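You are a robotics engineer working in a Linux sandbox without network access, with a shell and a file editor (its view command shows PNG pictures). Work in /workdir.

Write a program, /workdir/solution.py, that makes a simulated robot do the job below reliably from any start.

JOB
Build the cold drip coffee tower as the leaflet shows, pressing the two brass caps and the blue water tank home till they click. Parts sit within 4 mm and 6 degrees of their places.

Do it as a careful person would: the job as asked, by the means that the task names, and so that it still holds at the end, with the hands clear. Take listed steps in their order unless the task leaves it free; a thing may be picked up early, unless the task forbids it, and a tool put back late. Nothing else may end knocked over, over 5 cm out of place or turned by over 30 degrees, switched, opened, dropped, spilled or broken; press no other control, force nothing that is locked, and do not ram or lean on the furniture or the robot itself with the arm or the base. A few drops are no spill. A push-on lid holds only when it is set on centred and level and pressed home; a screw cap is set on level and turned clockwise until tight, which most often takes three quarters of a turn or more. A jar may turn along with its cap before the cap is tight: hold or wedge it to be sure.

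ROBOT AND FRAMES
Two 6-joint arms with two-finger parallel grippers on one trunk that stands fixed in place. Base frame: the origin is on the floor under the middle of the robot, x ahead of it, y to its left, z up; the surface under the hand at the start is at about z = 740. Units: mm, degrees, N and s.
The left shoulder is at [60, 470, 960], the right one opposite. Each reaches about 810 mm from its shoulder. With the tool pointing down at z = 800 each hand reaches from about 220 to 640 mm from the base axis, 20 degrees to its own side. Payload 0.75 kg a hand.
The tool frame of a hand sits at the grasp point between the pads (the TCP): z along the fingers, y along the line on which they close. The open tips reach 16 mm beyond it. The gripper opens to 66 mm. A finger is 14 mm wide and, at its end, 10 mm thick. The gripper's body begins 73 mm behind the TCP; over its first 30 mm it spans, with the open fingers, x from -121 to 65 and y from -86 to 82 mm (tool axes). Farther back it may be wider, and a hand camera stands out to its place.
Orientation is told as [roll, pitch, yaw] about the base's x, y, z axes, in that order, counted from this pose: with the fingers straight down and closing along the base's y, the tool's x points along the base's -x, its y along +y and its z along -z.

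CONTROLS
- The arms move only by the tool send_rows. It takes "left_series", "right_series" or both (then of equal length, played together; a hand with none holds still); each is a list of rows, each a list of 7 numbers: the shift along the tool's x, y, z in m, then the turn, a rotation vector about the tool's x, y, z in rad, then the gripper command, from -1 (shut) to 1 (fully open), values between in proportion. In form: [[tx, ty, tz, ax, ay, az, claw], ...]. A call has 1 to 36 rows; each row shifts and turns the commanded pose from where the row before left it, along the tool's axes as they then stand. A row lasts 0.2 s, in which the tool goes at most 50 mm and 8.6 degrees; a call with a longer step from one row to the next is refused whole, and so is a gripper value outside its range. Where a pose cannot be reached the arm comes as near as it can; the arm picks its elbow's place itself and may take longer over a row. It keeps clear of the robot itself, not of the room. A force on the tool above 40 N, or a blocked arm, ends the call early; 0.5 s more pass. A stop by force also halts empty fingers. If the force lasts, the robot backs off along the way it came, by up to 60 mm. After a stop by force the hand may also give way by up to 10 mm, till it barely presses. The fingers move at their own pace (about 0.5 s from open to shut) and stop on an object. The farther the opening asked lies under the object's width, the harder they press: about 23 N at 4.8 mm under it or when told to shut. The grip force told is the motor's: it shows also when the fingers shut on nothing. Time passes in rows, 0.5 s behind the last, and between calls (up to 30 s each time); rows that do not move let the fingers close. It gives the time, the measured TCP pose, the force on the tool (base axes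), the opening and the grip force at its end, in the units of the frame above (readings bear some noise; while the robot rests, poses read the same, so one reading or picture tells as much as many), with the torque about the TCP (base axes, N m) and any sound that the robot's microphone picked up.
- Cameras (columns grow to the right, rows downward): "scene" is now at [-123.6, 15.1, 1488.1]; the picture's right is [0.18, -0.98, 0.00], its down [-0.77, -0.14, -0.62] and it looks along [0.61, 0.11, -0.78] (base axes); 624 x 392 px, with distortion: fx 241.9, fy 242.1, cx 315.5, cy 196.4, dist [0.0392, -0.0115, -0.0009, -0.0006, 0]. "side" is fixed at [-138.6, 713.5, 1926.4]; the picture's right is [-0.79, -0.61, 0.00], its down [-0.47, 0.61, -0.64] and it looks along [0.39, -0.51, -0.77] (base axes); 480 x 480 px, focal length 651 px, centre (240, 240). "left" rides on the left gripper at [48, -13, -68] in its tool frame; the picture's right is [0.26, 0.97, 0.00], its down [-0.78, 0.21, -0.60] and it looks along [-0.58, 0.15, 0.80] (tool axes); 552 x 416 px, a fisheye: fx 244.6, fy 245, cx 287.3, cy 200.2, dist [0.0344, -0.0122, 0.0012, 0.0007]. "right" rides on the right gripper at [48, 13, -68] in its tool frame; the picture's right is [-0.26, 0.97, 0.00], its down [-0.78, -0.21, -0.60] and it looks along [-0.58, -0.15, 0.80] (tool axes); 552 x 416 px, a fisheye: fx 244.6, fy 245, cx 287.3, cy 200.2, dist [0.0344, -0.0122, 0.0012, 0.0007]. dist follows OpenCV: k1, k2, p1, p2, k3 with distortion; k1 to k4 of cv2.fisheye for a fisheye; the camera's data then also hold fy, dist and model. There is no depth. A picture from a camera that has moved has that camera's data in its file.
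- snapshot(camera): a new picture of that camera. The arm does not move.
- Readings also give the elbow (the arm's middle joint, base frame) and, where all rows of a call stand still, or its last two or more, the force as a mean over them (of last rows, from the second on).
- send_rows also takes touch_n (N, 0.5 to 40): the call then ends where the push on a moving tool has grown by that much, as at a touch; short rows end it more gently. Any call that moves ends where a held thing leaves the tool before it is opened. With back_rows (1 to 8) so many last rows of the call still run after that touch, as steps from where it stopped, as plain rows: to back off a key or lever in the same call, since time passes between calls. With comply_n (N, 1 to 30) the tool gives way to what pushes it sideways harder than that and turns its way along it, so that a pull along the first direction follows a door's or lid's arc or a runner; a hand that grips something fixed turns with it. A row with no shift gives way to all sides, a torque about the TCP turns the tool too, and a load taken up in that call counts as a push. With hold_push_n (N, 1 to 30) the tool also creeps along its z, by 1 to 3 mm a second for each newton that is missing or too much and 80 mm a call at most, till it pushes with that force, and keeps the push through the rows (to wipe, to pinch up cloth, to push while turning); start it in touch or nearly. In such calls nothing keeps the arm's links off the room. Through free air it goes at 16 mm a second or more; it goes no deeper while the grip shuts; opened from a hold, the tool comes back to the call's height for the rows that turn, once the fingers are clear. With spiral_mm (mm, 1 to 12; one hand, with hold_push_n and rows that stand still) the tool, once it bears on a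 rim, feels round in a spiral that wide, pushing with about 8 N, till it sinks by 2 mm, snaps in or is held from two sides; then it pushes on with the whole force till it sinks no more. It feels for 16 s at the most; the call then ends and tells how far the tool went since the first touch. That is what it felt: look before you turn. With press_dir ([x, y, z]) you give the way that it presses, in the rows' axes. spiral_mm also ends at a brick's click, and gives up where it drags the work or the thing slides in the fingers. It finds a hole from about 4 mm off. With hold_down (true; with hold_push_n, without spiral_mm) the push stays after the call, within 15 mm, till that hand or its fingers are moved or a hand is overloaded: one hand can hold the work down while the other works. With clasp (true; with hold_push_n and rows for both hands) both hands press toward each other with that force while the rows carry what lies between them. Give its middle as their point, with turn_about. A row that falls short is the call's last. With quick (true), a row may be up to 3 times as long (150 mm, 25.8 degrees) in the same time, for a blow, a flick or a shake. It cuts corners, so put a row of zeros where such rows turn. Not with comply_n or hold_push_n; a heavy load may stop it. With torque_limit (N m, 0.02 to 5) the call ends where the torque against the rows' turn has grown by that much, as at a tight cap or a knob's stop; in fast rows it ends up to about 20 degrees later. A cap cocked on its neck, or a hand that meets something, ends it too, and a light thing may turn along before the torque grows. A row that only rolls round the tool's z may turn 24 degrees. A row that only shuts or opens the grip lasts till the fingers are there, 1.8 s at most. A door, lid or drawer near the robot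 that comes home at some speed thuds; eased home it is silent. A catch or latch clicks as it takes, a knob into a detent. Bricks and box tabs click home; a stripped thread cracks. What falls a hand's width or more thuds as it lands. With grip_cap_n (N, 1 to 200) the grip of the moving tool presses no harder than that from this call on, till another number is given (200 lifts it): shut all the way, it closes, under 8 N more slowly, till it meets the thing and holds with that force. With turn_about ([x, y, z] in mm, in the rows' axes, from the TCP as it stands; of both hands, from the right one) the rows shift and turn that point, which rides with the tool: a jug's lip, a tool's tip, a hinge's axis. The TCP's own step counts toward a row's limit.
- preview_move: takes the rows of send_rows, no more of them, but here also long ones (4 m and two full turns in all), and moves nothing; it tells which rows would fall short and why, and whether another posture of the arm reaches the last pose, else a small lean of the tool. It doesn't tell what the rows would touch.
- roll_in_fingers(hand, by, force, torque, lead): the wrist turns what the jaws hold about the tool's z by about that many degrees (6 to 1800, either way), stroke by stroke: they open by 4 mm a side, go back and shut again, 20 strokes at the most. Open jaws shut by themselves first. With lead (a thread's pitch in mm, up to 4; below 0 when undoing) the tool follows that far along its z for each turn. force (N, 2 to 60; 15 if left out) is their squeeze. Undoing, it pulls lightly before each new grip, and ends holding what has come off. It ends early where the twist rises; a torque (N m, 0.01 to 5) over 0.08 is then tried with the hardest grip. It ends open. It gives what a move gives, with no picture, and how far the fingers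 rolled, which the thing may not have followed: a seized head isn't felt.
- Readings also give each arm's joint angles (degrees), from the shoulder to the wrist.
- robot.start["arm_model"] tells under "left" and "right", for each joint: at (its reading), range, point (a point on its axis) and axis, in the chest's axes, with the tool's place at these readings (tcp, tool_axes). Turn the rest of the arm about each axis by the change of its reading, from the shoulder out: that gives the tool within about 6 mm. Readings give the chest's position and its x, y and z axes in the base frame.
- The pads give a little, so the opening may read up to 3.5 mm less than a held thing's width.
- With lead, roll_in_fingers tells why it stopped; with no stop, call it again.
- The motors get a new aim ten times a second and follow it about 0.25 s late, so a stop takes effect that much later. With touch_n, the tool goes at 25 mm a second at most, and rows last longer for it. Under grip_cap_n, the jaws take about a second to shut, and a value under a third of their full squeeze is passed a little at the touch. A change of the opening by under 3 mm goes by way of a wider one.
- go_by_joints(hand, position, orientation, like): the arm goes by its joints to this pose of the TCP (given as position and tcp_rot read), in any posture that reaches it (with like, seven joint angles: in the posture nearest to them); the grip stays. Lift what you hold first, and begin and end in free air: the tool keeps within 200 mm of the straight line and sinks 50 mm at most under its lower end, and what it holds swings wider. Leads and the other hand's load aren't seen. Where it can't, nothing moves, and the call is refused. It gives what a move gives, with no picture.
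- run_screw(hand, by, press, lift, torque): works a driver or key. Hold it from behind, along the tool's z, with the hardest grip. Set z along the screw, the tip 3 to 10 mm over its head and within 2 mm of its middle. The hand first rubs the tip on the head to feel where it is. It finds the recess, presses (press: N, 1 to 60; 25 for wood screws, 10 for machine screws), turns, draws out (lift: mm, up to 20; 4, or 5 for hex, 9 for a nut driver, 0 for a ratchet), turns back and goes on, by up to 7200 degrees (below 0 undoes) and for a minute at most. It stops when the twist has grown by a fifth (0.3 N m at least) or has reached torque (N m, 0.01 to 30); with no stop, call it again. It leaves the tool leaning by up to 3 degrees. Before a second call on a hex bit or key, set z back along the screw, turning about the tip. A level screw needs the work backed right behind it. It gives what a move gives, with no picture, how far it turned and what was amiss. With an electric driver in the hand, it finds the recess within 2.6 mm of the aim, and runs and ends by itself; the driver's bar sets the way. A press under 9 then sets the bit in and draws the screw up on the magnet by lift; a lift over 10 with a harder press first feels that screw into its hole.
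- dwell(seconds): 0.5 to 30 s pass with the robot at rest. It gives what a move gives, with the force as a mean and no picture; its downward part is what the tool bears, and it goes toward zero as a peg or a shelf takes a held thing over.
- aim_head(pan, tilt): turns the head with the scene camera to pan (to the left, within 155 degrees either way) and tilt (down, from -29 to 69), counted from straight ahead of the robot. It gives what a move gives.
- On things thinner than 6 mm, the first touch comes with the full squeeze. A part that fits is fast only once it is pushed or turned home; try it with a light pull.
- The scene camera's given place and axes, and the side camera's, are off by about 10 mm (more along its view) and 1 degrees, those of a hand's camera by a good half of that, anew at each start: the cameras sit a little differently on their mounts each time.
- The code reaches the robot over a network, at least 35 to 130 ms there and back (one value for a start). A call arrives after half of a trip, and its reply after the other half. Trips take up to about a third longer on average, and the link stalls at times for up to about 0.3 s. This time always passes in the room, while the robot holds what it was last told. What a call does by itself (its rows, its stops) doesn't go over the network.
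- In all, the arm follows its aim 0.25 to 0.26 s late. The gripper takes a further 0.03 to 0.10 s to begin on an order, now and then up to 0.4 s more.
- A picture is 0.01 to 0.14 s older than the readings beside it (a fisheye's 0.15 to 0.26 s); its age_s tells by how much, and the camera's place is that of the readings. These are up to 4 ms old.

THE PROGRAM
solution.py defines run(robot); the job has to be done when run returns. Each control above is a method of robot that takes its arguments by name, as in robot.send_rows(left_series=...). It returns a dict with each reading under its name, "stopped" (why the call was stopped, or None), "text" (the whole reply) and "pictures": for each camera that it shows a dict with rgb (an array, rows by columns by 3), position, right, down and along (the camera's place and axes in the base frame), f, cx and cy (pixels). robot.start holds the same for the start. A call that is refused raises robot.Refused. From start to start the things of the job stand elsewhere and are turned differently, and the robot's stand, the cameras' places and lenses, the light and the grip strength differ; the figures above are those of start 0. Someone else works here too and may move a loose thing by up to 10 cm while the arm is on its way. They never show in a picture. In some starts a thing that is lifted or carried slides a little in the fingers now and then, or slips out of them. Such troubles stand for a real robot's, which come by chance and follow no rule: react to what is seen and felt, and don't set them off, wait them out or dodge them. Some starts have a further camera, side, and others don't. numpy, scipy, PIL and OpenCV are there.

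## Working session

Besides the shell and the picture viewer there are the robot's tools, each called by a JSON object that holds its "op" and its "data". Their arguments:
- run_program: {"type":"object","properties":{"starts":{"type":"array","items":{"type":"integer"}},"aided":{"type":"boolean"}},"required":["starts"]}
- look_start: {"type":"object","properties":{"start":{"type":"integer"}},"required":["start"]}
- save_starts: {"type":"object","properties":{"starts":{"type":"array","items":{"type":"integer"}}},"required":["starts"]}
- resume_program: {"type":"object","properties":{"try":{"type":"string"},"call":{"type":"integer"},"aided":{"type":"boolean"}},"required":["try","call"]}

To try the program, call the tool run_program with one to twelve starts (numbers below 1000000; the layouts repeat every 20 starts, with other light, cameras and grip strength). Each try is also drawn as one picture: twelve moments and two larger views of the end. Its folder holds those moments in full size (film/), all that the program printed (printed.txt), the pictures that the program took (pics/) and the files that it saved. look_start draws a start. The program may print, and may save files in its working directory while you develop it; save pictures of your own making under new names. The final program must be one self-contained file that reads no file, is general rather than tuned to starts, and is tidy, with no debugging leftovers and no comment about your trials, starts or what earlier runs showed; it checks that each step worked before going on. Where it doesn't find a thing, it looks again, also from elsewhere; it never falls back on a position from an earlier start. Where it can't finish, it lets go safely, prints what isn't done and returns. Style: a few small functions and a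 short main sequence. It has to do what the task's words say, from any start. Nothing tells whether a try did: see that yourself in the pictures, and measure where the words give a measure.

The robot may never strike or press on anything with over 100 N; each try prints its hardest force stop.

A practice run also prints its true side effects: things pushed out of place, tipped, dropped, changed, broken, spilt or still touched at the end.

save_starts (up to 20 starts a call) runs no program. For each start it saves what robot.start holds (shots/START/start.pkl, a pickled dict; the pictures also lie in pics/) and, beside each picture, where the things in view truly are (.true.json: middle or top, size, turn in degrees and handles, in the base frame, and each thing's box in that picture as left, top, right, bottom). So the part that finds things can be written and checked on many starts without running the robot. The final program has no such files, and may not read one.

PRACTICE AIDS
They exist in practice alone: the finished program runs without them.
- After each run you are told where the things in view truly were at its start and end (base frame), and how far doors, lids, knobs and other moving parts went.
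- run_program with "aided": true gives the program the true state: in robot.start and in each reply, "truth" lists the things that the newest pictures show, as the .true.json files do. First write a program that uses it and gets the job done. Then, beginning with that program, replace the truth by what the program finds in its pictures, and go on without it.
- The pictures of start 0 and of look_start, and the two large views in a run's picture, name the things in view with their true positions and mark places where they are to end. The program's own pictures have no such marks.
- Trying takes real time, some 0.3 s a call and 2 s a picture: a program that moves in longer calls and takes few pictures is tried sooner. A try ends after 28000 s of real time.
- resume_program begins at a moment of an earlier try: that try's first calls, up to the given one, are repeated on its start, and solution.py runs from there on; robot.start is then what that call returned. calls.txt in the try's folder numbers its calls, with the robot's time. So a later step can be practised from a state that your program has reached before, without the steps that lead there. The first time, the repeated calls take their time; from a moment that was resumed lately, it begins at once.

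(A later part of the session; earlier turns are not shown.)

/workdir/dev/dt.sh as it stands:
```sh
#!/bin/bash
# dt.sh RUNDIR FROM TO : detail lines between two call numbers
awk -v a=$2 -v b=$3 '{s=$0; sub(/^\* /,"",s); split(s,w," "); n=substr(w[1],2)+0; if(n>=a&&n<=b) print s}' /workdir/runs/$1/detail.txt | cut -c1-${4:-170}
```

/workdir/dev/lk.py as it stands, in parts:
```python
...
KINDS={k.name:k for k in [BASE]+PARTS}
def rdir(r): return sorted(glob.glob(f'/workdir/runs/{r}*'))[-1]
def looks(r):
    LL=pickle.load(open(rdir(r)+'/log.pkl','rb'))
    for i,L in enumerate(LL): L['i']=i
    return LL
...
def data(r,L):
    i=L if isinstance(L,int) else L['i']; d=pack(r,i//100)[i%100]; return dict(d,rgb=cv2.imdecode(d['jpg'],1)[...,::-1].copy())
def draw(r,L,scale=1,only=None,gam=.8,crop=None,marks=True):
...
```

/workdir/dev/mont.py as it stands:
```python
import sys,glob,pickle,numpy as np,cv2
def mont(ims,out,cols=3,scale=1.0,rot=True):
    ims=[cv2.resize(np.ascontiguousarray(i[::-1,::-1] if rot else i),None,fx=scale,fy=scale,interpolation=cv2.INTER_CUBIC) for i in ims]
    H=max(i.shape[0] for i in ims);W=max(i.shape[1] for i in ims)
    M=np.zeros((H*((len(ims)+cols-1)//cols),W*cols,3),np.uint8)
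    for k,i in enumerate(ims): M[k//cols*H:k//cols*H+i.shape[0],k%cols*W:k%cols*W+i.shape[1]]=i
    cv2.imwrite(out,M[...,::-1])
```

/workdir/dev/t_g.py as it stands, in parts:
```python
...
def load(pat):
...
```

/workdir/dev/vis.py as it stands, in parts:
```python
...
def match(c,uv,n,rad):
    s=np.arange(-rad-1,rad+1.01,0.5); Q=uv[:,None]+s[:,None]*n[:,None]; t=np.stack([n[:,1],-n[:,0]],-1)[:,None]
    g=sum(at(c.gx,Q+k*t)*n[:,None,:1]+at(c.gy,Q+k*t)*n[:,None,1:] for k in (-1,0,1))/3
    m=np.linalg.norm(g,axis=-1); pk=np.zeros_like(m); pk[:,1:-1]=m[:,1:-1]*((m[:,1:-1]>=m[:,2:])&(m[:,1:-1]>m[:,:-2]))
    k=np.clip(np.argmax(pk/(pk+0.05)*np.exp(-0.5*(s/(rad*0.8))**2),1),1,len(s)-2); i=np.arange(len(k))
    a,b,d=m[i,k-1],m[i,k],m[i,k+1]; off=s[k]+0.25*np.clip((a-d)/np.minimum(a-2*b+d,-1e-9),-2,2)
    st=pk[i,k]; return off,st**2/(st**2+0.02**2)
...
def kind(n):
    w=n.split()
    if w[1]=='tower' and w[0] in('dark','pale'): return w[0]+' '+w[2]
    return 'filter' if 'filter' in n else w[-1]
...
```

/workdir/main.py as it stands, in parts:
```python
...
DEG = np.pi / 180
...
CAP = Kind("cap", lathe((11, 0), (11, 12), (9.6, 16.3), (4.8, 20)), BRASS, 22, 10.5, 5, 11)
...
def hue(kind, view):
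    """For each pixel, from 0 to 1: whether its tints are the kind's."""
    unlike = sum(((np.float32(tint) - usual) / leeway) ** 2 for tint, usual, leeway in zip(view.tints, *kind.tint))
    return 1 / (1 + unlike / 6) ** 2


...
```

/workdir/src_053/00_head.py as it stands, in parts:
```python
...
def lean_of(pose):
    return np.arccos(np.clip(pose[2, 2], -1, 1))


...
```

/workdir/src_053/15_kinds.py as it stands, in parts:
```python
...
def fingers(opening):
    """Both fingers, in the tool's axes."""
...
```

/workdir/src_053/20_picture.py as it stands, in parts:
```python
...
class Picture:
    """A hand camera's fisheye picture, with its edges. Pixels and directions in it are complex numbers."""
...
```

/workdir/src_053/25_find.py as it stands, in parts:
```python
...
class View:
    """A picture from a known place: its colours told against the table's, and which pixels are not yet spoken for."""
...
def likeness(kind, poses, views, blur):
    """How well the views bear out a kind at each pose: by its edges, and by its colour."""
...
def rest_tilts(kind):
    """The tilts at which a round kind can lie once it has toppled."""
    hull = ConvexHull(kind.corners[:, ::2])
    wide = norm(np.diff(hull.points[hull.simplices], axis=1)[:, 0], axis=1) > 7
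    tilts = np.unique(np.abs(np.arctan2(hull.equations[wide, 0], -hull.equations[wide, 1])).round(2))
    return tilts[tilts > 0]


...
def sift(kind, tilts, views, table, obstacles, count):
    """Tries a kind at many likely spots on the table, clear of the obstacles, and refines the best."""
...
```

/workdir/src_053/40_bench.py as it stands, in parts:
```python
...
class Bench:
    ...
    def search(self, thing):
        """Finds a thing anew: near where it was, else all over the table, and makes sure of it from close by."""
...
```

```bash
cd /workdir; sed -n '692,695p;702,703p' runs/054_start472/calls.txt | cut -c1-300; cd dev; export OPENBLAS_NUM_THREADS=1; python3 - <<'E'
import pickle,numpy as np
ev=pickle.load(open('../runs/054_start472/events.pkl','rb'))['ev']
for i,e in enumerate(ev):
    if e[0]=='look' and e[3] in(246,248,254,236):
        print('look',e[3])
        for f in ev[i+1:i+9]:
            if f[0]=='note' and f[1]=='right': print('  ',f[2]['right_opening'],f[2]['right_grip_force'],f[2]['right_force'],f[2]['right_position'],f[5])
E
python3 lk.py 054_start472 245 246 247 254 cols=2
```

```text
692 1356.5 s snapshot
693 1357.4 s send_rows
694 1358.2 s send_rows
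695 1360.7 s send_rows
702 1367.6 s send_rows
703 1368.4 s send_rows
look 236
   57.6 24.8 [-0.2, -1.2, 5.9] [347.1, -211.4, 795.4] 0
   57.6 24.8 [-0.5, -0.4, -6.4] [345.4, -211.2, 840.5] 0
look 246
   66.1 0.1 [2.3, 0.7, 3.2] [261.2, -196.0, 774.1] 66
   66.1 0.1 [1.3, 0.7, 2.9] [261.1, -196.1, 773.9] 66
   66.1 0.0 [-0.3, -0.5, -7.1] [261.1, -196.7, 820.5] 66
   66.1 0.0 [-0.5, -1.3, -6.4] [261.0, -195.8, 821.0] 66
look 248
   66.1 0.1 [-0.1, 1.3, 2.9] [260.6, -195.3, 773.5] 66
   66.1 0.0 [-0.7, 1.1, 2.7] [260.6, -195.5, 773.6] 66
   66.1 0.1 [0.6, 0.8, -6.8] [261.2, -196.4, 820.5] 66
   66.1 0.0 [5.1, 7.5, -3.9] [261.3, -195.3, 820.8] 66
look 254
   66.1 0.0 [0.4, 1.2, 4.0] [259.5, -196.4, 773.9] 66
   66.1 0.0 [0.0, -0.6, 2.5] [259.4, -196.6, 773.6] 66
   66.1 0.0 [0.1, -0.4, -6.3] [259.2, -196.6, 820.4] 66
   66.1 0.0 [-2.4, -5.6, 2.2] [259.6, -196.5, 821.3] 66
```

```bash
cd /workdir; cat dev/s_slip.py; grep -n "SLIP" runs/054_start472/detail.txt
```

```text
"stress test: lets some parts go early in their carry"
import sys,os,re,random; sys.path[:0]=['/workdir/dev','/workdir']
import h
from h import *
G.stop=1300
N=int((re.findall(r'start(\d+)',os.getcwd()) or [0])[-1]); R=random.Random(N)
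K=[BEAKER,DARK_POST,DARK_SHELF,FUNNEL,FILTER,DISH,PALE_POST,PALE_SHELF,CAP,NOZZLE,TANK,LID]
todo={K[(N+3*j)%12]:R.randint(6,13) for j in range(4)}
_follow,_row=Arm.follow,Arm.row
def follow(a,path,joints=True):
    held=G.bench.held(a) if G.bench else []
    if held and held[0].kind in todo and sys._getframe(1).f_code.co_name=='travel' and len(path)>8:
        kind=held[0].kind; k=min(todo.pop(kind),len(path)-3); G.left=k; G.wide=min(kind.width+12,66)
        _follow(a,path[:k+2]); G.left=None; log(f'SLIP {kind.name} row {k}/{len(path)} from {held[0].origin[:3,3]} at {held[0].pose()[:3,3]}',True)
        a.link.call('dwell',seconds=0.5); a.set_grip(0); raise Trouble('slipped')
    _follow(a,path,joints)
def row(a,pose):
    if getattr(G,'left',None) is not None:
        G.left-=1
        if G.left<=0: a.grip=G.wide
    return _row(a,pose)
Arm.follow,Arm.row=follow,row
wrapf(Setting,'fell_in',None,lambda r,s:r and log(f'FELL_IN {r}',True))
wrapf(Bench,'search',lambda b,t:checkpoint(b,'search'+t.kind.name.replace(' ','')))
91:* c136 SLIP dark post row 6/28 from [523.7 369.8 752.] at [402.2 433.2 826.5]
176:* c331 SLIP filter row 8/23 from [334.5 431.5 740.1] at [434.7 283.8 860.4]
249:* c490 SLIP pale shelf row 9/25 from [590.9 -326.9 753.9] at [527.9 -183.9 918.]
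```

View /workdir/v/a.png

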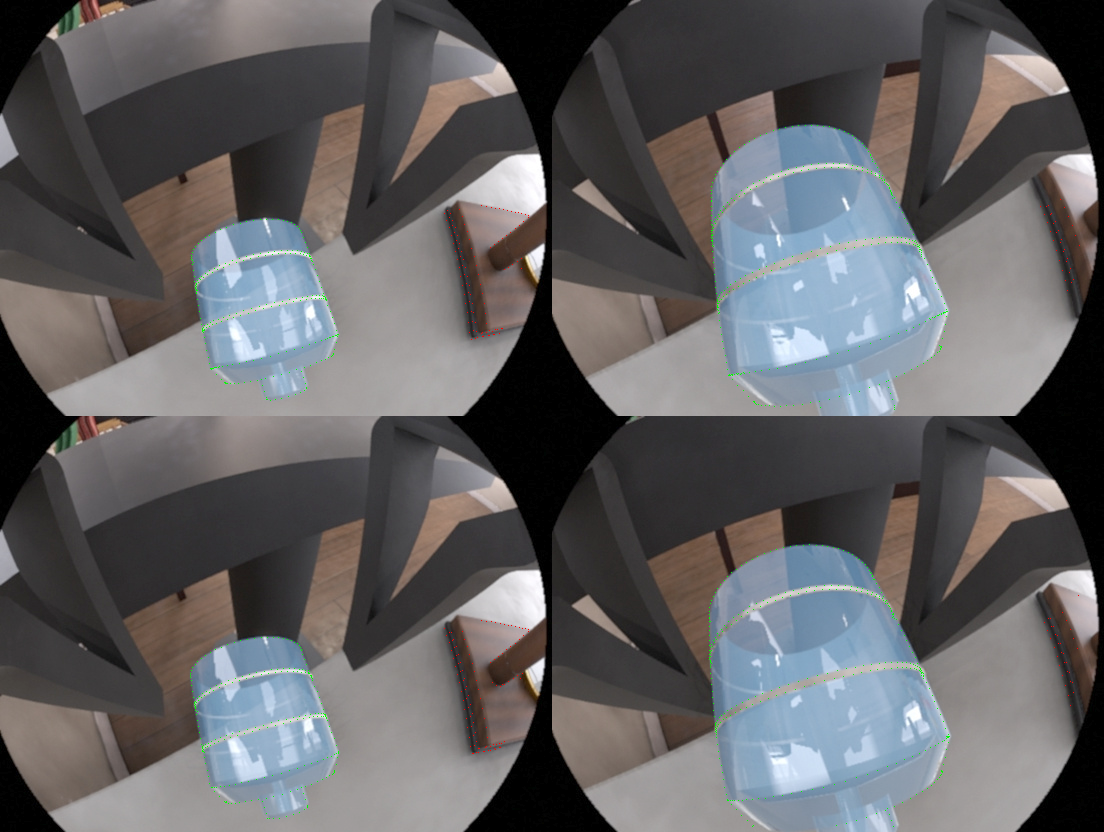

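```bash
cd /workdir; for f in $(ls -d runs/0{37,40,42,46,47,49,50,51,53}_*/detail.txt 2>/dev/null); do awk -v f=$(basename $(dirname $f)) '/PRINT .*(left the tool|slipped out)/{k=$0; sub(/.*PRINT /,"",k); sub(/:.*/,"",k); on=1} on&&/found /{print f, k, "|", $0; on=0}' $f; done | cut -c1-130; echo; for r in 470 473 476 479; do echo == $r; grep '^\*' runs/054_start$r/detail.txt | cut -c1-150 | tail -9; done
```

```text
040_start294 funnel | * c223 found funnel e[4.5 2.7 0.2] lean 89.1/90 foot -6
042_start312 dish | * c236 found dish e[-1. 3.6 0.5] lean 0.0/0 foot 0
042_start313 funnel | * c352 found funnel e[7.8 -6.6 -0.4] lean 62.9/61 foot -18
042_start316 cap | * c496 found cap e[4.2 1.3 0.] lean 0.0/0 foot 0
046_start335 pale shelf | * c384 found pale shelf e[6.4 0.8 0.5] lean 0.0/0 foot 14
046_start335 cap | * c505 found cap e[6.3 0.7 0.] lean 0.0/0 foot 0
047_start349 nozzle | * c584 found nozzle e[3.3 6.5 -0.1] lean 47.1/50 foot -16
051_start412 cap | * c453 found cap e[-2.4 2. 0.] lean 0.0/0 foot 0
051_start428 funnel | * c267 found funnel e[4.8 -3.1 0.] lean 0.0/0 foot 0
053_start452 dish | * c358 found dish e[-3.9 3.8 0.5] lean 0.0/0 foot 0
053_start455 funnel | * c310 found funnel e[3.1 1.6 -0.3] lean 61.3/61 foot -14
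053_start460 funnel | * c258 found funnel e[5.5 5.7 0.] lean 90.0/90 foot -10
053_start460 nozzle | * c550 found nozzle e[9. 3.4 0.4] lean 54.3/50 foot -16
053_start463 funnel | * c247 found funnel e[-0.9 2.5 0.] lean 0.0/0 foot 0

== 470
* c950 PRINT cap: the hand has no room there
* c952 PRINT cap: the hand has no room there
* c954 PRINT cap: the hand has no room there
* c954 PRINT Not done: cap, cap, nozzle, tank, lid (the cap could not be put down).
* c956 PRINT cap: the hand has no room there
* c958 PRINT cap: the hand has no room there
* c960 PRINT cap: the hand has no room there
* c962 PRINT cap: the hand has no room there
* c963 END looks 309 t1628.5 wall 2394 cpu 79 mem 560
== 473
* c487 PRINT dish: the hand did not come down on it
* c520 PRINT dish: the hand did not come down on it
* c552 PRINT dish: the hand did not come down on it
* c570 MOVED pale post [543. 147. 803.] -> [543. 142. 803.] tilt 8
* c573 MOVED pale post [543. 142. 803.] -> [544. 149. 802.] tilt 1
* c579 PRINT dish: the hand did not come down on it
* c605 PRINT dish: the hand did not come down on it
* c607 PRINT Not done: dish, pale post, pale post, pale shelf, cap, cap, nozzle, tank, lid (the dish could not be brought to its place).
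* c608 END looks 223 t1114.5 wall 1598 cpu 62 mem 538
== 476
* c243 PRINT dark shelf: the fingers did not get hold of it
* c249 MOVED dark shelf [461. -345. 758.] -> [436. -353. 753.] tilt 18
* c249 L94 come_over r j0.4/0.1 dark shelf 0.56/211 d28.8/0.1 e[2.9 -4.8 5.6] lean 0.1/18 foot 0 rel [15.6 27.5 50.3] [0.3 0.2 2.3]
* c249 PRINT dark shelf: it is not where it was
* c299 found dark shelf e[4.5 -0. -8.5] lean 0.0/18 foot 0
* c307 found dark shelf e[-1.5 -9.1 -8.5] lean 0.0/18 foot 0
* c316 found dark shelf e[-3.4 -6.6 -8.5] lean 0.0/18 foot 0
* c316 PRINT Not done: dark shelf, funnel, filter, dish, pale post, pale post, pale shelf, cap, cap, nozzle, tank, lid (the dark shelf could not be br
* c317 END looks 123 t741.5 wall 992 cpu 52 mem 482
== 479
* c185 PRINT dark shelf: slipped
* c204 found dark shelf e[-4.9 -0.2 0.5] lean 0.0/0 foot 14
* c214 found dark shelf e[-4.9 -0.6 0.5] lean 0.0/0 foot 14
* c222 found dark shelf e[-4.5 0.1 0.5] lean 0.0/0 foot 14
* c231 found dark shelf e[-4.8 -0.2 0.5] lean 0.0/0 foot 14
* c240 found dark shelf e[-4.6 -0.4 0.5] lean 0.0/0 foot 14
* c250 found dark shelf e[-4.9 -0.3 0.5] lean 0.0/0 foot 14
* c250 PRINT Not done: dark shelf, funnel, filter, dish, pale post, pale post, pale shelf, cap, cap, nozzle, tank, lid (the dark shelf could not be br
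* c251 END looks 97 t586.9 wall 765 cpu 43 mem 477
```

```bash
cd /workdir; grep -n "cap" runs/054_start470/detail.txt | grep -v "ccap:" | cut -d: -f2- | cut -c1-170 | sed -n '1,42p'; ls runs/054_start470 | grep search; cat dev/t_f.py
```

```text
c40 find cap 0.67 [565.7 -10.1 750.] tilt 0 views 16
c40 find cap 0.60 [351.2 -223.4 750.] tilt 0 views 16
c795 == cap t1324.6 cpu66
c795 take cap right cost 5.9 at [351.8 -224.5 740.3] lean 0 hand tilt 14/14
c800 L262 come_over r j2.0/0.2 cap 0.90/143 d0.5/0.0 e[1.8 -0. 0.4] lean 0.0/0 foot 0 rel [11.5 1.7 33.5] [-0.1 0.5 -0.3] op 43.8 F[2. 1. 4.]
c802 L263 come_over r j0.2/0.0 cap 0.90/141 d0.1/0.0 e[1.9 0.1 0.4] lean 0.0/0 foot 0 rel [10.4 -0.4 35.] [-0.1 0.2 -0.1] op 43.8 F[3. 0. 4.]
c804 L264 grip r j0.3/0.0 cap 0.86/185 d0.1/0.0 e[1.9 -0. 0.3] lean 0.0/0 foot 0 rel [1.2 -0.6 0.2] [-0.1 0.2 0.2] op 43.8 F[2. 2. 4.]
c807 L265 take r j0.2/0.0 cap 0.76/144 d0.3/0.1 e[1.2 0.3 -0.1] lean 1.0/1 foot 31 rel [0.4 -0. -0.5] [-0.1 0. 0.2] op 20.9 F[-2. -1. -7.]
* c808 SLIP cap row 8/24 from [351.9 -224. 740.3] at [336.8 -265.9 937.4]
* c810 PRINT cap: slipped
c812 search cap
c820 find cap 0.55 [288.3 -280.4 750.] tilt 0 views 3
c830 find cap 0.58 [288.6 -280.7 750.] tilt 0 views 6
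* c830 found cap e[1.6 -1.7 -1.] lean 0.0/90 foot -3
c830 take cap right cost 6.5 at [288.6 -280.7 740.] lean 0 hand tilt 14/14
c836 L272 come_over r j2.3/0.3 cap 0.55/139 d1.2/0.0 e[2.4 -0.8 -1.] lean 0.0/90 foot -3 rel [6.7 3.5 35.8] [0.2 -0.2 -0.] op 43.7 F[0. 3. 4.]
c838 L273 come_over r j0.1/0.1 cap 0.55/140 d0.0/0.0 e[2.3 -0.7 -1.] lean 0.0/90 foot -3 rel [9.4 -0.2 35.3] [0. 0.2 -0.] op 43.7 F[1. 2. 5.]
c840 L274 grip r j0.6/0.1 cap 0.37/183 d0.4/0.0 e[2.7 -0.8 -0.9] lean 0.0/90 foot -3 rel [-0.5 2.5 0.1] [-0.2 -0.1 -0.1] op 43.7 F[-1. 2. 3.]
c843 L275 take r j1.0/0.0 cap 0.33/159 d1.1/0.0 e[2.3 -2.8 -2.2] lean 1.0/92 foot 30 rel [-0.7 -0.1 -1.] [-0.3 -0.1 -0.1] op 24.1 F[-1. -2. -6.]
c848 L276 change_view r j0.9/0.0 cap 0.30/136 d0.9/0.0 e[7. 5.1 -2.1] lean 2.7/89 foot 241 off [1.5 0.9 33.] mis 1.8 op 19.8 F[1. 0. 2.]
c849 L277 change_view l j3.5/0.5 cap 0.34/29 d0.1/0.0 e[7. 5.1 -2.2] lean 2.7/89 foot 241 off [1.8 1.2 32.9] mis 2.2
c854 L278 line_up r j0.3/0.0 cap 0.34/134 d0.3/0.0 e[6.6 5.7 -1.9] lean 1.4/90 foot 228 off [0.1 -0. 19.1] mis 0.1 op 19.8 F[1. 1. -1.]
c855 L279 line_up l j0.7/0.0 cap 0.26/26 d0.2/0.0 e[6.5 5.8 -2.] lean 1.4/90 foot 228 off [0.2 -0.1 19.] mis 0.2
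c857 L280 enter r j0.5/0.4 cap 0.33/136 d0.6/0.3 e[6.1 5. -1.8] lean 0.3/91 foot 217 off [-0.1 0.3 9.2] mis 0.3 op 19.8 F[-3. -3. 4.]
c860 L281 change_view r j0.2/0.0 cap 0.32/134 d0.2/0.0 e[6.7 5.4 -1.6] lean 1.8/89 foot 234 off [0.2 0.3 25.4] mis 0.3 op 19.8 F[7. 8. 1.]
c861 L282 change_view l j0.7/0.1 cap 0.42/54 d7.4/3.5 e[0.9 1.2 1.8] lean 5.3/89 foot 234 off [6.4 -1.5 29.1] mis 8.6
c868 L283 line_up r j0.5/0.3 cap 0.34/190 d0.7/0.2 e[1.5 1.4 2.1] lean 1.2/93 foot 221 off [-0. 0.9 17.1] mis 0.9 op 19.8 F[-3. -2. -3.]
c869 L284 line_up l j0.2/0.0 cap 0.42/54 d0.9/2.8 e[1.4 0.6 1.2] lean 4.0/93 foot 222 off [0.8 0.5 17.2] mis 2.8
c884 L285 line_up r j0.6/0.2 cap 0.38/186 d1.2/0.6 e[-0.2 -0.9 2.4] lean 2.1/96 foot 224 off [1.1 -0.4 20.4] mis 1.2 op 19.8 F[-6. -6. -3.]
c885 L286 line_up l j0.1/0.0 cap 0.40/51 d0.3/0.6 e[-0.1 -0.8 2.2] lean 2.7/96 foot 224 off [0.9 -0.3 20.2] mis 1.1
c890 L287 line_up r j0.3/0.1 cap 0.36/183 d0.1/0.2 e[-0.2 -0.9 2.2] lean 3.2/95 foot 224 off [-0.5 -0.2 20.2] mis 1.2 op 19.8 F[10. 10. 4.]
c891 L288 line_up l j0.1/0.0 cap 0.46/42 d0.2/0.3 e[-0.2 -0.9 2.1] lean 3.4/95 foot 224 off [-0.6 -0.1 20.1] mis 1.6
c900 L289 line_up r j0.3/0.0 cap 0.36/187 d0.3/0.1 e[0.2 -0.8 1.9] lean 3.4/96 foot 227 off [0.5 -0. 22.9] mis 1.1 op 19.8 F[-10. -11. -6.]
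c901 L290 line_up l j0.1/0.0 cap 0.49/45 d0.2/0.2 e[0.3 -0.7 1.8] lean 3.6/96 foot 227 off [0.3 0. 22.8] mis 1.2
c903 L291 enter r j0.5/0.0 cap 0.40/186 d0.6/0.2 e[-0.2 -1.2 2.] lean 3.1/98 foot 217 off [-1.6 0.3 13.] mis 3.0 op 19.9 F[10. 11. 18.]
c907 L292 change_view r j0.4/0.0 cap 0.33/182 d0.3/0.0 e[-0.2 -0.2 1.6] lean 4.4/97 foot 235 off [0.6 0.1 30.7] mis 1.6 op 19.9 F[8. 8. 2.]
c908 L293 change_view l j0.8/0.1 cap 0.14/48 d0.0/0.0 e[-0.2 -0.2 1.6] lean 4.4/97 foot 235 off [0.6 0.1 30.6] mis 1.5
c923 L294 line_up r j0.8/0.2 cap 0.36/189 d1.3/1.0 e[-0.8 -1.3 1.8] lean 1.1/99 foot 228 off [0.4 0.1 24.8] mis 0.4 op 19.9 F[4. 5. 3.]
c924 L295 line_up l j0.3/0.1 cap 0.33/37 d0.0/0.0 e[-0.8 -1.3 1.8] lean 1.1/99 foot 228 off [0.3 0.1 24.8] mis 0.3
c926 L296 enter r j0.3/0.0 cap 0.37/186 d0.3/0.3 e[-0. -1. 1.3] lean 0.0/100 foot 217 off [-0.8 -0.2 13.3] mis 0.8 op 19.9 F[-11. -13. 6.]
c930 L297 change_view r j0.6/0.0 cap 0.35/179 d0.6/0.0 e[-0.2 -0.7 1.5] lean 1.3/99 foot 232 off [-0. -0.7 28.5] mis 0.7 op 19.9 F[8. 7. 1.]
c931 L298 change_view l j0.4/0.1 cap 0.43/44 d0.4/1.2 e[-0.1 -0.5 1.6] lean 2.5/99 foot 232 off [-0.4 -0.6 28.6] mis 0.7
ck193_searchdarkshelf.pkl
ck350_searchdish.pkl
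ck73_searchbeaker.pkl
ck812_searchcap.pkl
import h,pickle,glob
from h import *
class R: start={}
def ck(run,what,i=0):
    f=sorted(glob.glob(f'/workdir/runs/{run}/ck*_{what}.pkl'),key=lambda s:int(s.split('/ck')[-1].split('_')[0]))[i]; return restore(R,f)
if __name__=='__main__':
    b,_=ck('028_start248','cap',1); L=pickle.load(open('/workdir/runs/028_start248/log.pkl','rb')); arm=b.arms[1]
    for i in (185,187,188,189,190,191):
        q=L[i]['q']; _,el,wr,tool=arm.frames(q); P=apply(el,FOREARM_SKIN)
        cap=[t for t in b.things if t.kind is CAP and t.placed][0]; c=apply(inverse(el),apply(cap.pose(),[0,0,20])); c2=apply(inverse(tool),apply(cap.pose(),[0,0,20]))
        print(i,q/DEG,gaps(np.float32(P[None]),b.obstacles()),'cap top in forearm',c,'in tool',c2, gaps(np.float32(apply(tool,hand_points(44))[None]),[o for o in b.obstacles() if o[1][2,3]>800]))
```

```bash
cd /workdir; cat dev/lk.py; cat src/20_picture.py | sed -n 75,176p; grep -n "search\|find \|found" runs/054_start476/detail.txt | sed -n '20,60p' | cut -d: -f2- | cut -c1-120
```

```text
"logged looks of a run"
import sys,pickle,json,glob; sys.path[:0]=['/workdir/dev','/workdir']
import main
from main import *
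from mont import mont
np.set_printoptions(precision=1,suppress=True,linewidth=200)
KINDS={k.name:k for k in [BASE]+PARTS}
def rdir(r): return sorted(glob.glob(f'/workdir/runs/{r}*'))[-1]
def looks(r):
    LL=pickle.load(open(rdir(r)+'/log.pkl','rb'))
    for i,L in enumerate(LL): L['i']=i
    return LL
@lru_cache(6)
def pack(r,k): return pickle.load(open(f'{rdir(r)}/shots{k}.pkl','rb'))
def data(r,L):
    i=L if isinstance(L,int) else L['i']; d=pack(r,i//100)[i%100]; return dict(d,rgb=cv2.imdecode(d['jpg'],1)[...,::-1].copy())
def draw(r,L,scale=1,only=None,gam=.8,crop=None,marks=True):
    d=data(r,L); pic=Picture(d); back=inverse(L['cam']); im=cv2.resize((255*(d['rgb']/255)**gam).astype(np.uint8),None,fx=scale,fy=scale,interpolation=cv2.INTER_CUBIC)
    for i,(k,p,s,held,placed,lost) in enumerate(L['things']):
        if not marks or lost or (only is not None and k not in only and i!=L['focus']) or norm((back@p)[:3,3])>500: continue
        sc=[(fingers(L['opening']),back@L['hand'])]+[(KINDS[t[0]].shape,back@t[1]) for j,t in enumerate(L['things']) if j!=i and not t[5] and not KINDS[t[0]].clear]
        P,_=visible_outline(pic,KINDS[k].shape,back@p,sc)
        for u,v in pairs(pic.project(apply(back@p,P)))[::2]: cv2.circle(im,(int(round((u+.5)*scale-.5)),int(round((v+.5)*scale-.5))),0 if scale<2 else 1,(0,255,0) if i==L['focus'] else (255,0,0),-1)
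    if crop:
        k,p=L['things'][L['focus']][:2]; c=(pairs(pic.project(apply(back@p,[KINDS[k].middle])))[0]*scale).astype(int); w=int(crop*scale)
        im=np.pad(im,((w,w),(w,w),(0,0)))[max(c[1],0):max(c[1],0)+2*w,max(c[0],0):max(c[0],0)+2*w]
    return im
if __name__=='__main__':
    r=sys.argv[1]; LL=looks(r); o=dict(a.split('=') for a in sys.argv[2:] if '=' in a); ids=[int(a) for a in sys.argv[2:] if '=' not in a]
    mont([draw(r,LL[i],float(o.get('s',1)),crop=int(o.get('c',0)),marks=int(o.get('m',1))) for i in ids],'/workdir/v/a.png',int(o.get('cols',3)))
def hidden(points, eye, shape, grow):
    """Which points the shape hides from eye, all in its own axes."""
    rays, to, covered = points - eye, shape.balls[:, :3] - eye, np.zeros(len(points), bool)
    near = (to ** 2).sum(1) - np.maximum(rays @ to.T, 0) ** 2 / (rays ** 2).sum(1, keepdims=True) < (shape.balls[:, 3] + 3) ** 2
    for k in np.flatnonzero(near.any(0)):
        covered[near[:, k]] |= shape.hulls[k].hides(points[near[:, k]], eye, grow)
    return covered


def visible_outline(picture, shape, pose, screens):
    """The shape's outline, less what it and the screens hide. Poses are told from the camera."""
    eye = inverse(pose)[:3, 3]
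    points, ways = shape.outline(eye, 3 * norm(shape.balls[:, :3] - eye, axis=1).mean() / picture.f)
    keep = picture.shows(picture.project(apply(pose, points))) & ~hidden(points, eye, shape, -0.2)
    for screen, place in screens if keep.any() else ():
        back = inverse(place)
        keep[keep] = ~hidden(apply(back @ pose, points[keep]), back[:3, 3], screen, 1.0)
    return points[keep], ways[keep]


def pixel_slopes(picture, pose, points):
    """How the points' pixels move with each of the six twists of the pose."""
    moved = picture.project(apply(pose @ SMALL_TWISTS, points))
    return (moved[:6] - moved[6]).T / 1e-4


@dataclass
class Fit:
    """A shape's pose as fitted in a picture, how much of its outline bears it out, and what that tells."""
    pose: np.ndarray = None
    support: float = 0.0
    count: int = 0
    information: np.ndarray = None
    pull: np.ndarray = None

    @property
    def good(self):
        return self.support > 0.35 and self.count > 20

    @property
    def evidence(self):
        return (self.support - 0.2) * self.count


def roughly_align(picture, shape, pose, cov, screens, reach):
    """Tries many poses within cov, up to some pixels away. Returns the one best borne out by edges, and its outline."""
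    while True:
        outline = visible_outline(picture, shape, pose, screens)
        if len(outline[0]) < 12:
            return pose, outline
        some = RANDOM.permutation(len(outline[0]))[:160]
        points, ways = outline[0][some], outline[1][some]
        pixels, normals = picture.lines(apply(pose, points), ways @ pose[:3, :3].T)
        slopes = pixel_slopes(picture, pose, points)
        leash = (slopes.conj().T @ slopes).real / len(points) / reach ** 2
        near = cov @ inverse(np.eye(6) + leash @ cov)
        sizes, axes = np.linalg.eigh((near + near.T) / 2)
        root = axes * np.sqrt(np.maximum(sizes, 0))
        swings = np.sqrt(np.maximum(np.linalg.eigvalsh(root.T @ leash @ root), 0)) * reach
        if swings.max() < 0.6:
            return pose, outline
        blur = int(np.clip(round(swings.max() / 4), 0, 4))
        draws = np.float32(RANDOM.normal(size=(int(min(np.prod(1 + 2.5 * swings / (1 + blur)) * 8, 5000)), 6))) * 1.3
        draws[0] = 0
        moved = np.complex64(pixels) + draws @ np.complex64(slopes @ root).T
        scores = picture.support(moved, np.complex64(normals), blur).mean(1)
        best = np.argmax(scores * np.exp(-0.01 * (draws ** 2).sum(1)))
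        pose, reach = pose @ twist(root @ draws[best]), min(reach, swings.max()) / 2.5


def outline_bias(pose, points):
    """Covariance of the error that blur and an inexact shape leave in a fitted pose, however many points are used."""
    middle = points.mean(0)
    ray, size = middle - inverse(pose)[:3, 3], norm(points - middle, axis=1).mean()
    blur = 0.1 + 0.001 * norm(ray)
    root = np.c_[adjoint(shift(*middle)) * spread(blur, 3 * blur / size / DEG), np.r_[ray * 2 * blur / size, 0, 0, 0]]
    return root @ root.T


def track(picture, shape, expected, cov, screens, guess=None, reach=12):
    """Fits a shape's outline to the picture's edges, near a pose that is expected with covariance cov."""
    pose, (points, ways) = roughly_align(picture, shape, expected if guess is None else guess, cov, screens, reach)
    if len(points) < 12:
        return Fit(pose)
    for band in (3, 2.5, 2, 1.5):
        pixels, normals = picture.lines(apply(pose, points), ways @ pose[:3, :3].T)
        offsets, clarity = picture.nearest_edges(pixels, normals, band)
        slopes = (pixel_slopes(picture, pose, points) * normals.conj()[:, None]).real
        step = untwist(inverse(expected) @ pose)
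        offsets = offsets + slopes @ step
        variance = 0.4 ** 2 + (0.25 * picture.f / norm(apply(pose, points), axis=1)) ** 2
        for _ in range(4):
            weights = clarity / (1 + ((offsets - slopes @ step) / (0.4 * band)) ** 2)
            trust = weights / variance / (1 + weights.sum() / 30)
            information, pull = slopes.T @ (trust[:, None] * slopes), slopes.T @ (trust * offsets)
            step = cov @ np.linalg.solve(np.eye(6) + information @ cov, pull)
        pose = expected @ twist(step)
    pixels, normals = picture.lines(apply(pose, points), ways @ pose[:3, :3].T)
    discount = inverse(np.eye(6) + information @ outline_bias(pose, points))
    return Fit(pose, picture.support(pixels, normals).mean(), len(points), discount @ information, discount @ pull)


c40 find filter 0.32 [685.6 183. 754.] tilt 0 views 16
c40 find beaker 0.44 [404. 188.1 775.] tilt 0 views 16
c73 search filter
c80 find filter 0.51 [682.8 184.4 754.] tilt 0 views 3
* c80 found filter e[3.8 3.4 0.] lean 0.0/0 foot 0
c87 search beaker
c95 find beaker 0.37 [365.8 281.4 775.] tilt 0 views 3
c104 find beaker 0.38 [366.4 284.4 775.] tilt 0 views 6
* c104 found beaker e[2.4 4.4 0.] lean 0.0/0 foot 0
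c217 search dark shelf
c225 find dark shelf 0.53 [464.2 -344. 758.5] tilt 0 views 3
c233 find dark shelf 0.54 [463.9 -343.6 758.5] tilt 0 views 6
* c233 found dark shelf e[2.9 1.4 0.5] lean 0.0/18 foot 0
c251 search dark shelf
c259 find dark shelf 0.30 [445.2 -353.6 744.5] tilt 0 views 3
c292 find dark shelf 0.43 [440.2 -353.1 744.5] tilt 0 views 19
c299 find dark shelf 0.39 [440.5 -353. 744.5] tilt 0 views 22
* c299 found dark shelf e[4.5 -0. -8.5] lean 0.0/18 foot 0
c299 search dark shelf
c307 find dark shelf 0.34 [434.5 -362.1 744.5] tilt 0 views 3
* c307 found dark shelf e[-1.5 -9.1 -8.5] lean 0.0/18 foot 0
c307 search dark shelf
c316 find dark shelf 0.42 [432.6 -359.6 744.5] tilt 0 views 3
* c316 found dark shelf e[-3.4 -6.6 -8.5] lean 0.0/18 foot 0
```

```bash
cd /workdir; dev/dt.sh 054_start470 935 965 170 | tail -22; echo; dev/dt.sh 054_start473 440 490 170 | cut -c1-150| tail -14
```

```text
c944 L299 line_up r j0.5/0.2 cap 0.50/199 d11.2/35.7 e[-6.6 -5.6 10.] lean 36.9/100 foot 219 off [1.9 -1.3 27.1] mis 36.1 op 19.9 F[10. 12. 4.]
c945 L300 line_up l j0.4/0.0 cap 0.49/33 d7.6/0.1 e[-2.4 -3.5 4.5] lean 36.9/100 foot 219 off [-1.6 -0.2 20.4] mis 36.0
c945 PRINT cap: the place is out of reach
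c947 L301 recover r j0.4/0.1 cap 0.54/243 d5.9/3.9 e[-4. -5.3 8.9] lean 44.8/96 foot 266 op 19.9 F[-4. -4. -6.]
c948 PRINT cap: the hand has no room there
c950 L302 recover r j0.3/0.1 cap 0.46/240 d0.6/0.3 e[-4.3 -5.9 8.9] lean 48.7/92 foot 300 op 19.9 F[1. -0. -4.]
c950 PRINT cap: the hand has no room there
c952 L303 recover r j0.2/0.1 cap 0.54/231 d0.4/0.1 e[-5.8 -5.8 7.2] lean 52.2/89 foot 337 op 19.9 F[10. 10. 4.]
c952 PRINT cap: the hand has no room there
c954 L304 recover r j0.3/0.1 cap 0.55/249 d0.4/0.1 e[-6.2 -6.4 7.5] lean 56.2/85 foot 372 op 19.9 F[12. 14. 9.]
c954 PRINT cap: the hand has no room there
c954 PRINT Not done: cap, cap, nozzle, tank, lid (the cap could not be put down).
c954 leave left [1.4 -0.3 -0.4 -3. 0.8 0.5], right [-0.2 -0.1 -0.4 0.5 -0.2 1.2]
c956 L305 recover r j0.1/0.0 cap 0.50/236 d0.1/0.1 e[-5.8 -6.6 7.2] lean 60.3/81 foot 407 op 19.9 F[13. 13. 10.]
c956 PRINT cap: the hand has no room there
c958 L306 recover r j0.1/0.1 cap 0.50/246 d0.2/0.2 e[-6.1 -7.3 6.8] lean 64.3/77 foot 445 op 19.9 F[3. 3. -2.]
c958 PRINT cap: the hand has no room there
c960 L307 recover r j0.0/0.0 cap 0.47/241 d0.0/0.1 e[-5.9 -8.1 6.] lean 68.0/74 foot 481 op 19.9 F[-3. -3. -8.]
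c960 PRINT cap: the hand has no room there
c962 L308 recover r j0.0/0.0 cap 0.45/230 d0.0/0.0 e[-6.1 -8.7 5.8] lean 72.3/69 foot 515 op 19.9 F[5. 4. 3.]
c962 PRINT cap: the hand has no room there
c963 END looks 309 t1628.5 wall 2394 cpu 79 mem 560

c459 PRINT dish: the hand did not come down on it
c461 take dish left cost 24.8 RELAY at [609.2 145.9 740.1] lean 0 hand tilt 16/16
c465 L171 come_over l j0.9/0.0 dish 0.99/132 d0.3/0.0 e[2.9 -5.1 0.7] lean 0.1/0 foot 0 rel [-6.6 -0.6 28.2] [-0.2 0.3 0.]
c467 L172 come_over l j0.3/0.0 dish 0.99/130 d0.4/0.0 e[2.7 -5.4 0.7] lean 0.1/0 foot 0 rel [-8.1 0.2 31.] [-0.2 0.1 0.2]
c469 L173 grip l j0.6/0.0 dish 0.98/158 d0.4/0.0 e[3.1 -5.2 0.7] lean 0.1/0 foot 0 rel [-11.8 -3.9 17.5] [1. -1.8 0.2]
c472 L174 come_over l j0.5/0.0 dish 0.98/137 d0.3/0.0 e[2.8 -5.3 0.7] lean 0.1/0 foot 0 rel [-7.2 1.1 27.2] [-0.2 0.4 -0.1]
c474 L175 come_over l j0.1/0.0 dish 0.98/133 d0.2/0.0 e[3. -5.2 0.7] lean 0.1/0 foot 0 rel [-9.1 -1.4 30.6] [0.2 0.1 -0.3]
c476 L176 come_over l j0.2/0.0 dish 0.99/133 d0.2/0.0 e[2.8 -5.1 0.7] lean 0.1/0 foot 0 rel [-9.6 -0.8 29.2] [0. -0.2 -0.1]
c478 L177 grip l j0.2/0.0 dish 0.98/158 d0.1/0.0 e[2.9 -5.1 0.7] lean 0.1/0 foot 0 rel [-11.5 -3.3 17.2] [1.2 -1.6 0.3]
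c481 L178 come_over l j0.1/0.0 dish 0.98/138 d0.3/0.0 e[2.7 -5.2 0.8] lean 0.1/0 foot 0 rel [-3.6 2.4 24.8] [-0.5 0.8 0.1]
c483 L179 come_over l j0.2/0.0 dish 0.99/126 d0.1/0.0 e[2.7 -5.4 0.8] lean 0.1/0 foot 0 rel [-7. -0.7 31.6] [0.2 0.1 -0.]
c485 L180 grip l j0.7/0.0 dish 0.98/157 d0.5/0.0 e[3.1 -5. 0.8] lean 0.1/0 foot 0 rel [-9.3 -2.6 16.9] [0.7 -1.1 0.2]
c487 PRINT dish: the hand did not come down on it
c489 take dish left cost 25.0 RELAY at [609.1 146. 740.3] lean 0 hand tilt 16/16
```

```bash
cd /workdir/dev; export OPENBLAS_NUM_THREADS=1; python3 - <<'E'
from lk import *
ims=[]
for r,key in (('054_start473','dish'),('054_start476','dark shelf'),('054_start479','dark shelf'),('054_start470','cap')):
    LL=looks(r); c=[L for L in LL if L['fn'] in('close_views',)]
    if key=='dish': L=[L for L in LL if L['fn']=='come_over'][-1]
    elif key=='cap': L=LL[273]
    else: L=c[-3]
    ims.append(draw(r,L,1))
mont(ims,'/workdir/v/a.png',2)
E
```

```text
(no output)
```

View /workdir/v/a.png

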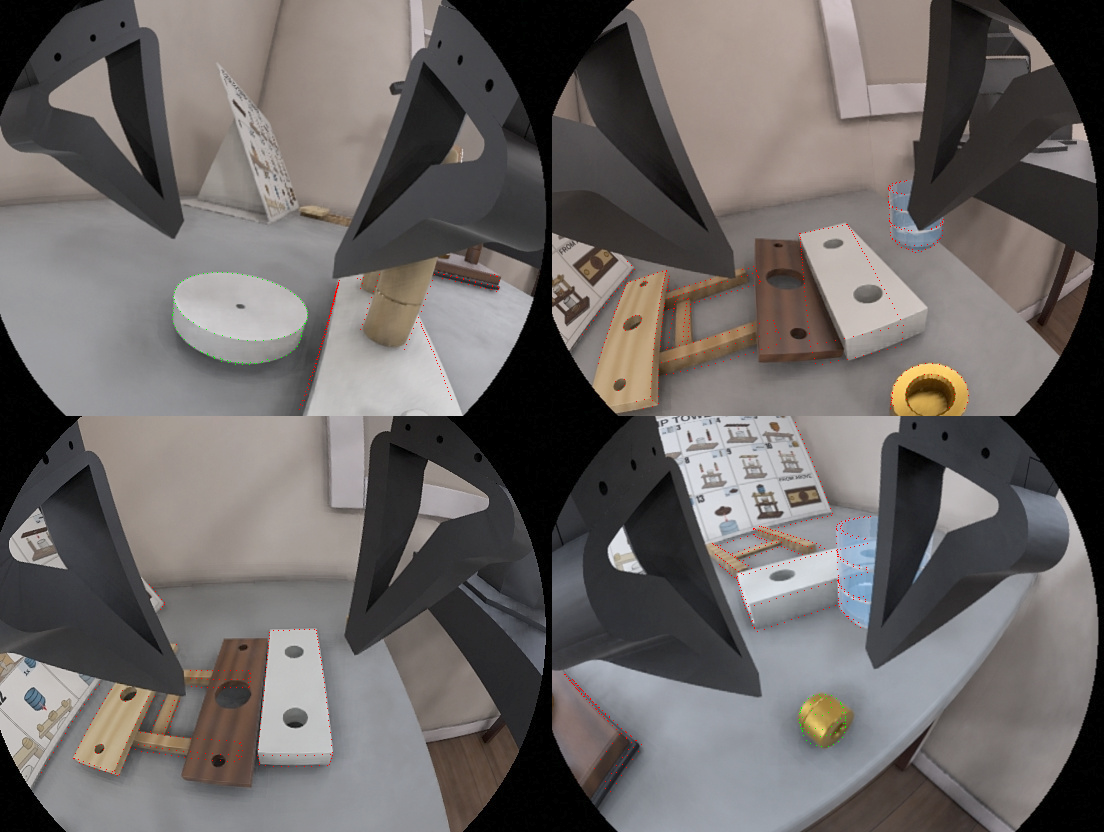

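```bash
cd /workdir/dev; export OPENBLAS_NUM_THREADS=1; cat > rf.py <<'E'
"replays the first find of each search of some runs, with both hypotheses"
from lk import *
import re,time
def kname(n):
    w=n.split()
    if w[1]=='tower' and w[0] in('dark','pale'): return w[0]+' '+w[2]
    return 'filter' if 'filter' in n else w[-1]
for r in sys.argv[1:]:
    LL=looks(r); ids=[]; kind=None
    for l in open(rdir(r)+'/detail.txt'):
        m=re.match(r'c\d+ search (.*)',l)
        if m: kind=KINDS[m[1]]; ids=[]
        m=re.match(r'c\d+ L(\d+) close_views',l)
        if m: ids.append(int(m[1]))
        m=re.search(r'found .* lean [\d.]+/(\d+) foot (-?\d+)',l)
        if m and kind.round:
            views=[]
            for i in ids[-6:]:
                L=LL[i]; ob=[(KINDS[t[0]].shape,t[1]) for t in L['things'] if not t[5]]
                views.append(View(Picture(data(r,L)),L['cam'],[(fingers(L['opening']),L['hand'])]+ob))
            for v in views: v.hue=hue(kind,v)
            table=(np.array([250,-600]),np.array([790,590]))
            P=np.array([sift(kind,[0.0],views,table,ob,3000),sift(kind,rest_tilts(kind),views,table,ob,8000)])
            e,c=likeness(kind,P,views,0); leans=[lean_of(p)/DEG for p in P]; s=e*np.tanh(4*c)*np.interp(leans,[0,10,30,110,140],[1,.5,.93,.93,.8])
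            print(f'{r[-3:]} {kind.name:10} true tilt {m[1]:>3} foot {m[2]:>3} | upright {e[0]:.2f} ({s[0]:.2f}) toppled {e[1]:.2f} ({s[1]:.2f}) at {leans[1]:.0f}','WRONG' if (s[1]>s[0])!=(int(m[1])>10) else '',flush=True)
E
(python3 rf.py 054_start468 054_start469 054_start470 054_start471 054_start474 054_start475 051_start412 046_start335 042_start316 > /tmp/rf1.txt 2>&1 &) ; python3 rf.py 054_start473 054_start477 054_start478 053_start452 053_start455 053_start460 053_start463 > /tmp/rf2.txt 2>&1; sleep 45; cat /tmp/rf1.txt /tmp/rf2.txt
```

```text
468 beaker     true tilt  90 foot -12 | upright 0.12 (0.12) toppled 0.30 (0.28) at 89 
468 funnel     true tilt  61 foot -12 | upright 0.19 (0.19) toppled 0.60 (0.54) at 61 
468 pale post  true tilt   0 foot  12 | upright 0.51 (0.49) toppled 0.20 (0.17) at 87 
468 nozzle     true tilt  50 foot -12 | upright 0.30 (0.29) toppled 0.75 (0.67) at 52 
469 dark post  true tilt   0 foot   0 | upright 0.74 (0.69) toppled 0.44 (0.35) at 93 
469 filter     true tilt  28 foot  -5 | upright 0.37 (0.36) toppled 0.27 (0.23) at 125 WRONG
469 tank       true tilt  90 foot -12 | upright 0.17 (0.16) toppled 0.42 (0.37) at 90 
470 beaker     true tilt   0 foot   0 | upright 0.41 (0.40) toppled 0.42 (0.33) at 178 
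470 dish       true tilt   0 foot   0 | upright 0.79 (0.78) toppled 0.80 (0.75) at 1 
470 cap        true tilt  90 foot  -3 | upright 0.59 (0.58) toppled 0.66 (0.52) at 144 WRONG
471 beaker     true tilt  90 foot -11 | upright 0.15 (0.15) toppled 0.36 (0.33) at 87 
471 funnel     true tilt  90 foot -11 | upright 0.11 (0.10) toppled 0.49 (0.39) at 89 
471 dish       true tilt   0 foot   0 | upright 0.80 (0.79) toppled 0.79 (0.78) at 0 
471 pale post  true tilt  90 foot  -4 | upright 0.06 (0.05) toppled 0.69 (0.63) at 87 
471 pale post  true tilt 101 foot  -6 | upright 0.07 (0.06) toppled 0.39 (0.34) at 114 
471 pale post  true tilt  90 foot  -4 | upright 0.16 (0.12) toppled 0.53 (0.45) at 90 
471 pale post  true tilt  90 foot  -4 | upright 0.24 (0.18) toppled 0.51 (0.45) at 102 
471 pale post  true tilt  90 foot  -4 | upright 0.14 (0.12) toppled 0.52 (0.46) at 81 
474 beaker     true tilt   0 foot   0 | upright 0.36 (0.36) toppled 0.39 (0.31) at 178 
474 funnel     true tilt  61 foot -18 | upright 0.19 (0.18) toppled 0.57 (0.51) at 62 
474 pale post  true tilt   0 foot  12 | upright 0.57 (0.57) toppled 0.44 (0.40) at 84 
474 nozzle     true tilt   0 foot   0 | upright 0.66 (0.62) toppled 0.66 (0.61) at 1 
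475 dark post  true tilt  90 foot  -4 | upright 0.15 (0.14) toppled 0.77 (0.64) at 90 
412 cap        true tilt   0 foot   0 | upright 0.63 (0.62) toppled 0.62 (0.56) at 104 
335 cap        true tilt   0 foot   0 | upright 0.70 (0.68) toppled 0.52 (0.40) at 180 
316 filter     true tilt   0 foot   0 | upright 0.55 (0.54) toppled 0.29 (0.23) at 175 
316 beaker     true tilt   0 foot   0 | upright 0.35 (0.35) toppled 0.37 (0.30) at 177 
316 cap        true tilt   0 foot   0 | upright 0.63 (0.61) toppled 0.53 (0.47) at 88 
473 beaker     true tilt   0 foot   0 | upright 0.40 (0.40) toppled 0.42 (0.33) at 179 
473 funnel     true tilt   0 foot   0 | upright 0.74 (0.71) toppled 0.30 (0.27) at 55 
473 dish       true tilt   0 foot   0 | upright 0.85 (0.84) toppled 0.85 (0.77) at 2 
477 dark post  true tilt   0 foot  12 | upright 0.72 (0.58) toppled 0.50 (0.04) at 93 
477 dark post  true tilt   0 foot  12 | upright 0.70 (0.60) toppled 0.45 (0.04) at 91 
477 pale post  true tilt   0 foot  12 | upright 0.50 (0.49) toppled 0.27 (0.22) at 114 
477 pale post  true tilt   0 foot  12 | upright 0.49 (0.47) toppled 0.28 (0.22) at 119 
477 filter     true tilt   0 foot   0 | upright 0.58 (0.58) toppled 0.41 (0.31) at 160 
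478 tank       true tilt  39 foot -16 | upright 0.25 (0.23) toppled 0.57 (0.48) at 40 
478 dark post  true tilt   0 foot   0 | upright 0.77 (0.65) toppled 0.36 (0.30) at 93 
478 filter     true tilt   0 foot   0 | upright 0.51 (0.50) toppled 0.28 (0.24) at 120 
452 dish       true tilt   0 foot   0 | upright 0.79 (0.79) toppled 0.78 (0.74) at 1 
455 beaker     true tilt   0 foot   0 | upright 0.43 (0.43) toppled 0.43 (0.35) at 179 
455 funnel     true tilt  61 foot -14 | upright 0.17 (0.16) toppled 0.55 (0.49) at 61 
460 nozzle     true tilt  50 foot -14 | upright 0.44 (0.42) toppled 0.73 (0.65) at 53 
460 tank       true tilt  90 foot  -6 | upright 0.12 (0.11) toppled 0.61 (0.48) at 90 
460 funnel     true tilt  90 foot -10 | upright 0.26 (0.25) toppled 0.47 (0.42) at 90 
460 nozzle     true tilt  50 foot -16 | upright 0.42 (0.41) toppled 0.74 (0.65) at 55 
463 funnel     true tilt   0 foot   0 | upright 0.69 (0.66) toppled 0.33 (0.29) at 49 
```

```bash
cd /workdir/dev; export OPENBLAS_NUM_THREADS=1; grep -h "come_over . .* cap " ../runs/05[13]*/detail.txt ../runs/04[79]*/detail.txt | awk '{for(i=1;i<=NF;i++) if($i=="cap"){split($(i+1),a,"/"); print a[1]}}' | sort | awk '{v[NR]=$1}END{print "cap come_over",NR,v[1],v[3],v[int(NR*.05)],v[int(NR*.5)]}'; cat > rg.py <<'E'
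from lk import *
def test(r,kind,ids):
    LL=looks(r); views=[]
    for i in ids:
        L=LL[i]; ob=[(KINDS[t[0]].shape,t[1]) for j,t in enumerate(L['things']) if not t[5] and j!=L['focus']]
        views.append(View(Picture(data(r,L)),L['cam'],[(fingers(L['opening']),L['hand'])]+ob))
    for v in views: v.hue=hue(kind,v)
    table=(np.array([250,-600]),np.array([790,590]))
    P=np.array([sift(kind,[0.0],views,table,ob,3000),sift(kind,rest_tilts(kind),views,table,ob,8000),sift(kind,[np.pi/2],views,table,ob,8000)])
    e,c=likeness(kind,P,views,0); print(r,ids,np.round(e*100),np.round(c*100),[round(lean_of(p)/DEG) for p in P],flush=True)
print(rest_tilts(CAP)/DEG)
test('054_start470',CAP,[272]); test('054_start470',CAP,[272,274]); test('054_start470',CAP,[266,267,268,269,270,271]); test('054_start470',CAP,[269,270,271,272])
test('054_start470',CAP,[262]); test('054_start470',CAP,[262,264])
E
python3 rg.py; python3 lk.py 054_start470 262 272 274 269 270 271 s=3 c=45 cols=6 m=0
```

```text
cap come_over 132 0.74 0.77 0.79 0.87
[ 90.  179.9]
054_start470 [272] [49. 66. 67.] [56. 62. 56.] [0, 160, 128]
054_start470 [272, 274] [47. 71. 72.] [62. 63. 62.] [0, 91, 90]
054_start470 [266, 267, 268, 269, 270, 271] [59. 65. 64.] [56. 62. 62.] [0, 144, 142]
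054_start470 [269, 270, 271, 272] [54. 64. 64.] [58. 59. 60.] [0, 88, 88]
054_start470 [262] [70. 66. 67.] [54. 56. 53.] [0, 180, 139]
054_start470 [262, 264] [78. 66. 67.] [56. 56. 56.] [0, 127, 127]Traceback (most recent call last):
  File "/workdir/dev/lk.py", line 30, in <module>
    mont([draw(r,LL[i],float(o.get('s',1)),crop=int(o.get('c',0)),marks=int(o.get('m',1))) for i in ids],'/workdir/v/a.png',int(o.get('cols',3)))
          ~~~~^^^^^^^^^^^^^^^^^^^^^^^^^^^^^^^^^^^^^^^^^^^^^^^^^^^^^^^^^^^^^^^^^^^^^^^^^^^^
  File "/workdir/dev/lk.py", line 25, in draw
    k,p=L['things'][L['focus']][:2]; c=(pairs(pic.project(apply(back@p,[KINDS[k].middle])))[0]*scale).astype(int); w=int(crop*scale)
        ~~~~~~~~~~~^^^^^^^^^^^^
TypeError: list indices must be integers or slices, not NoneType
```

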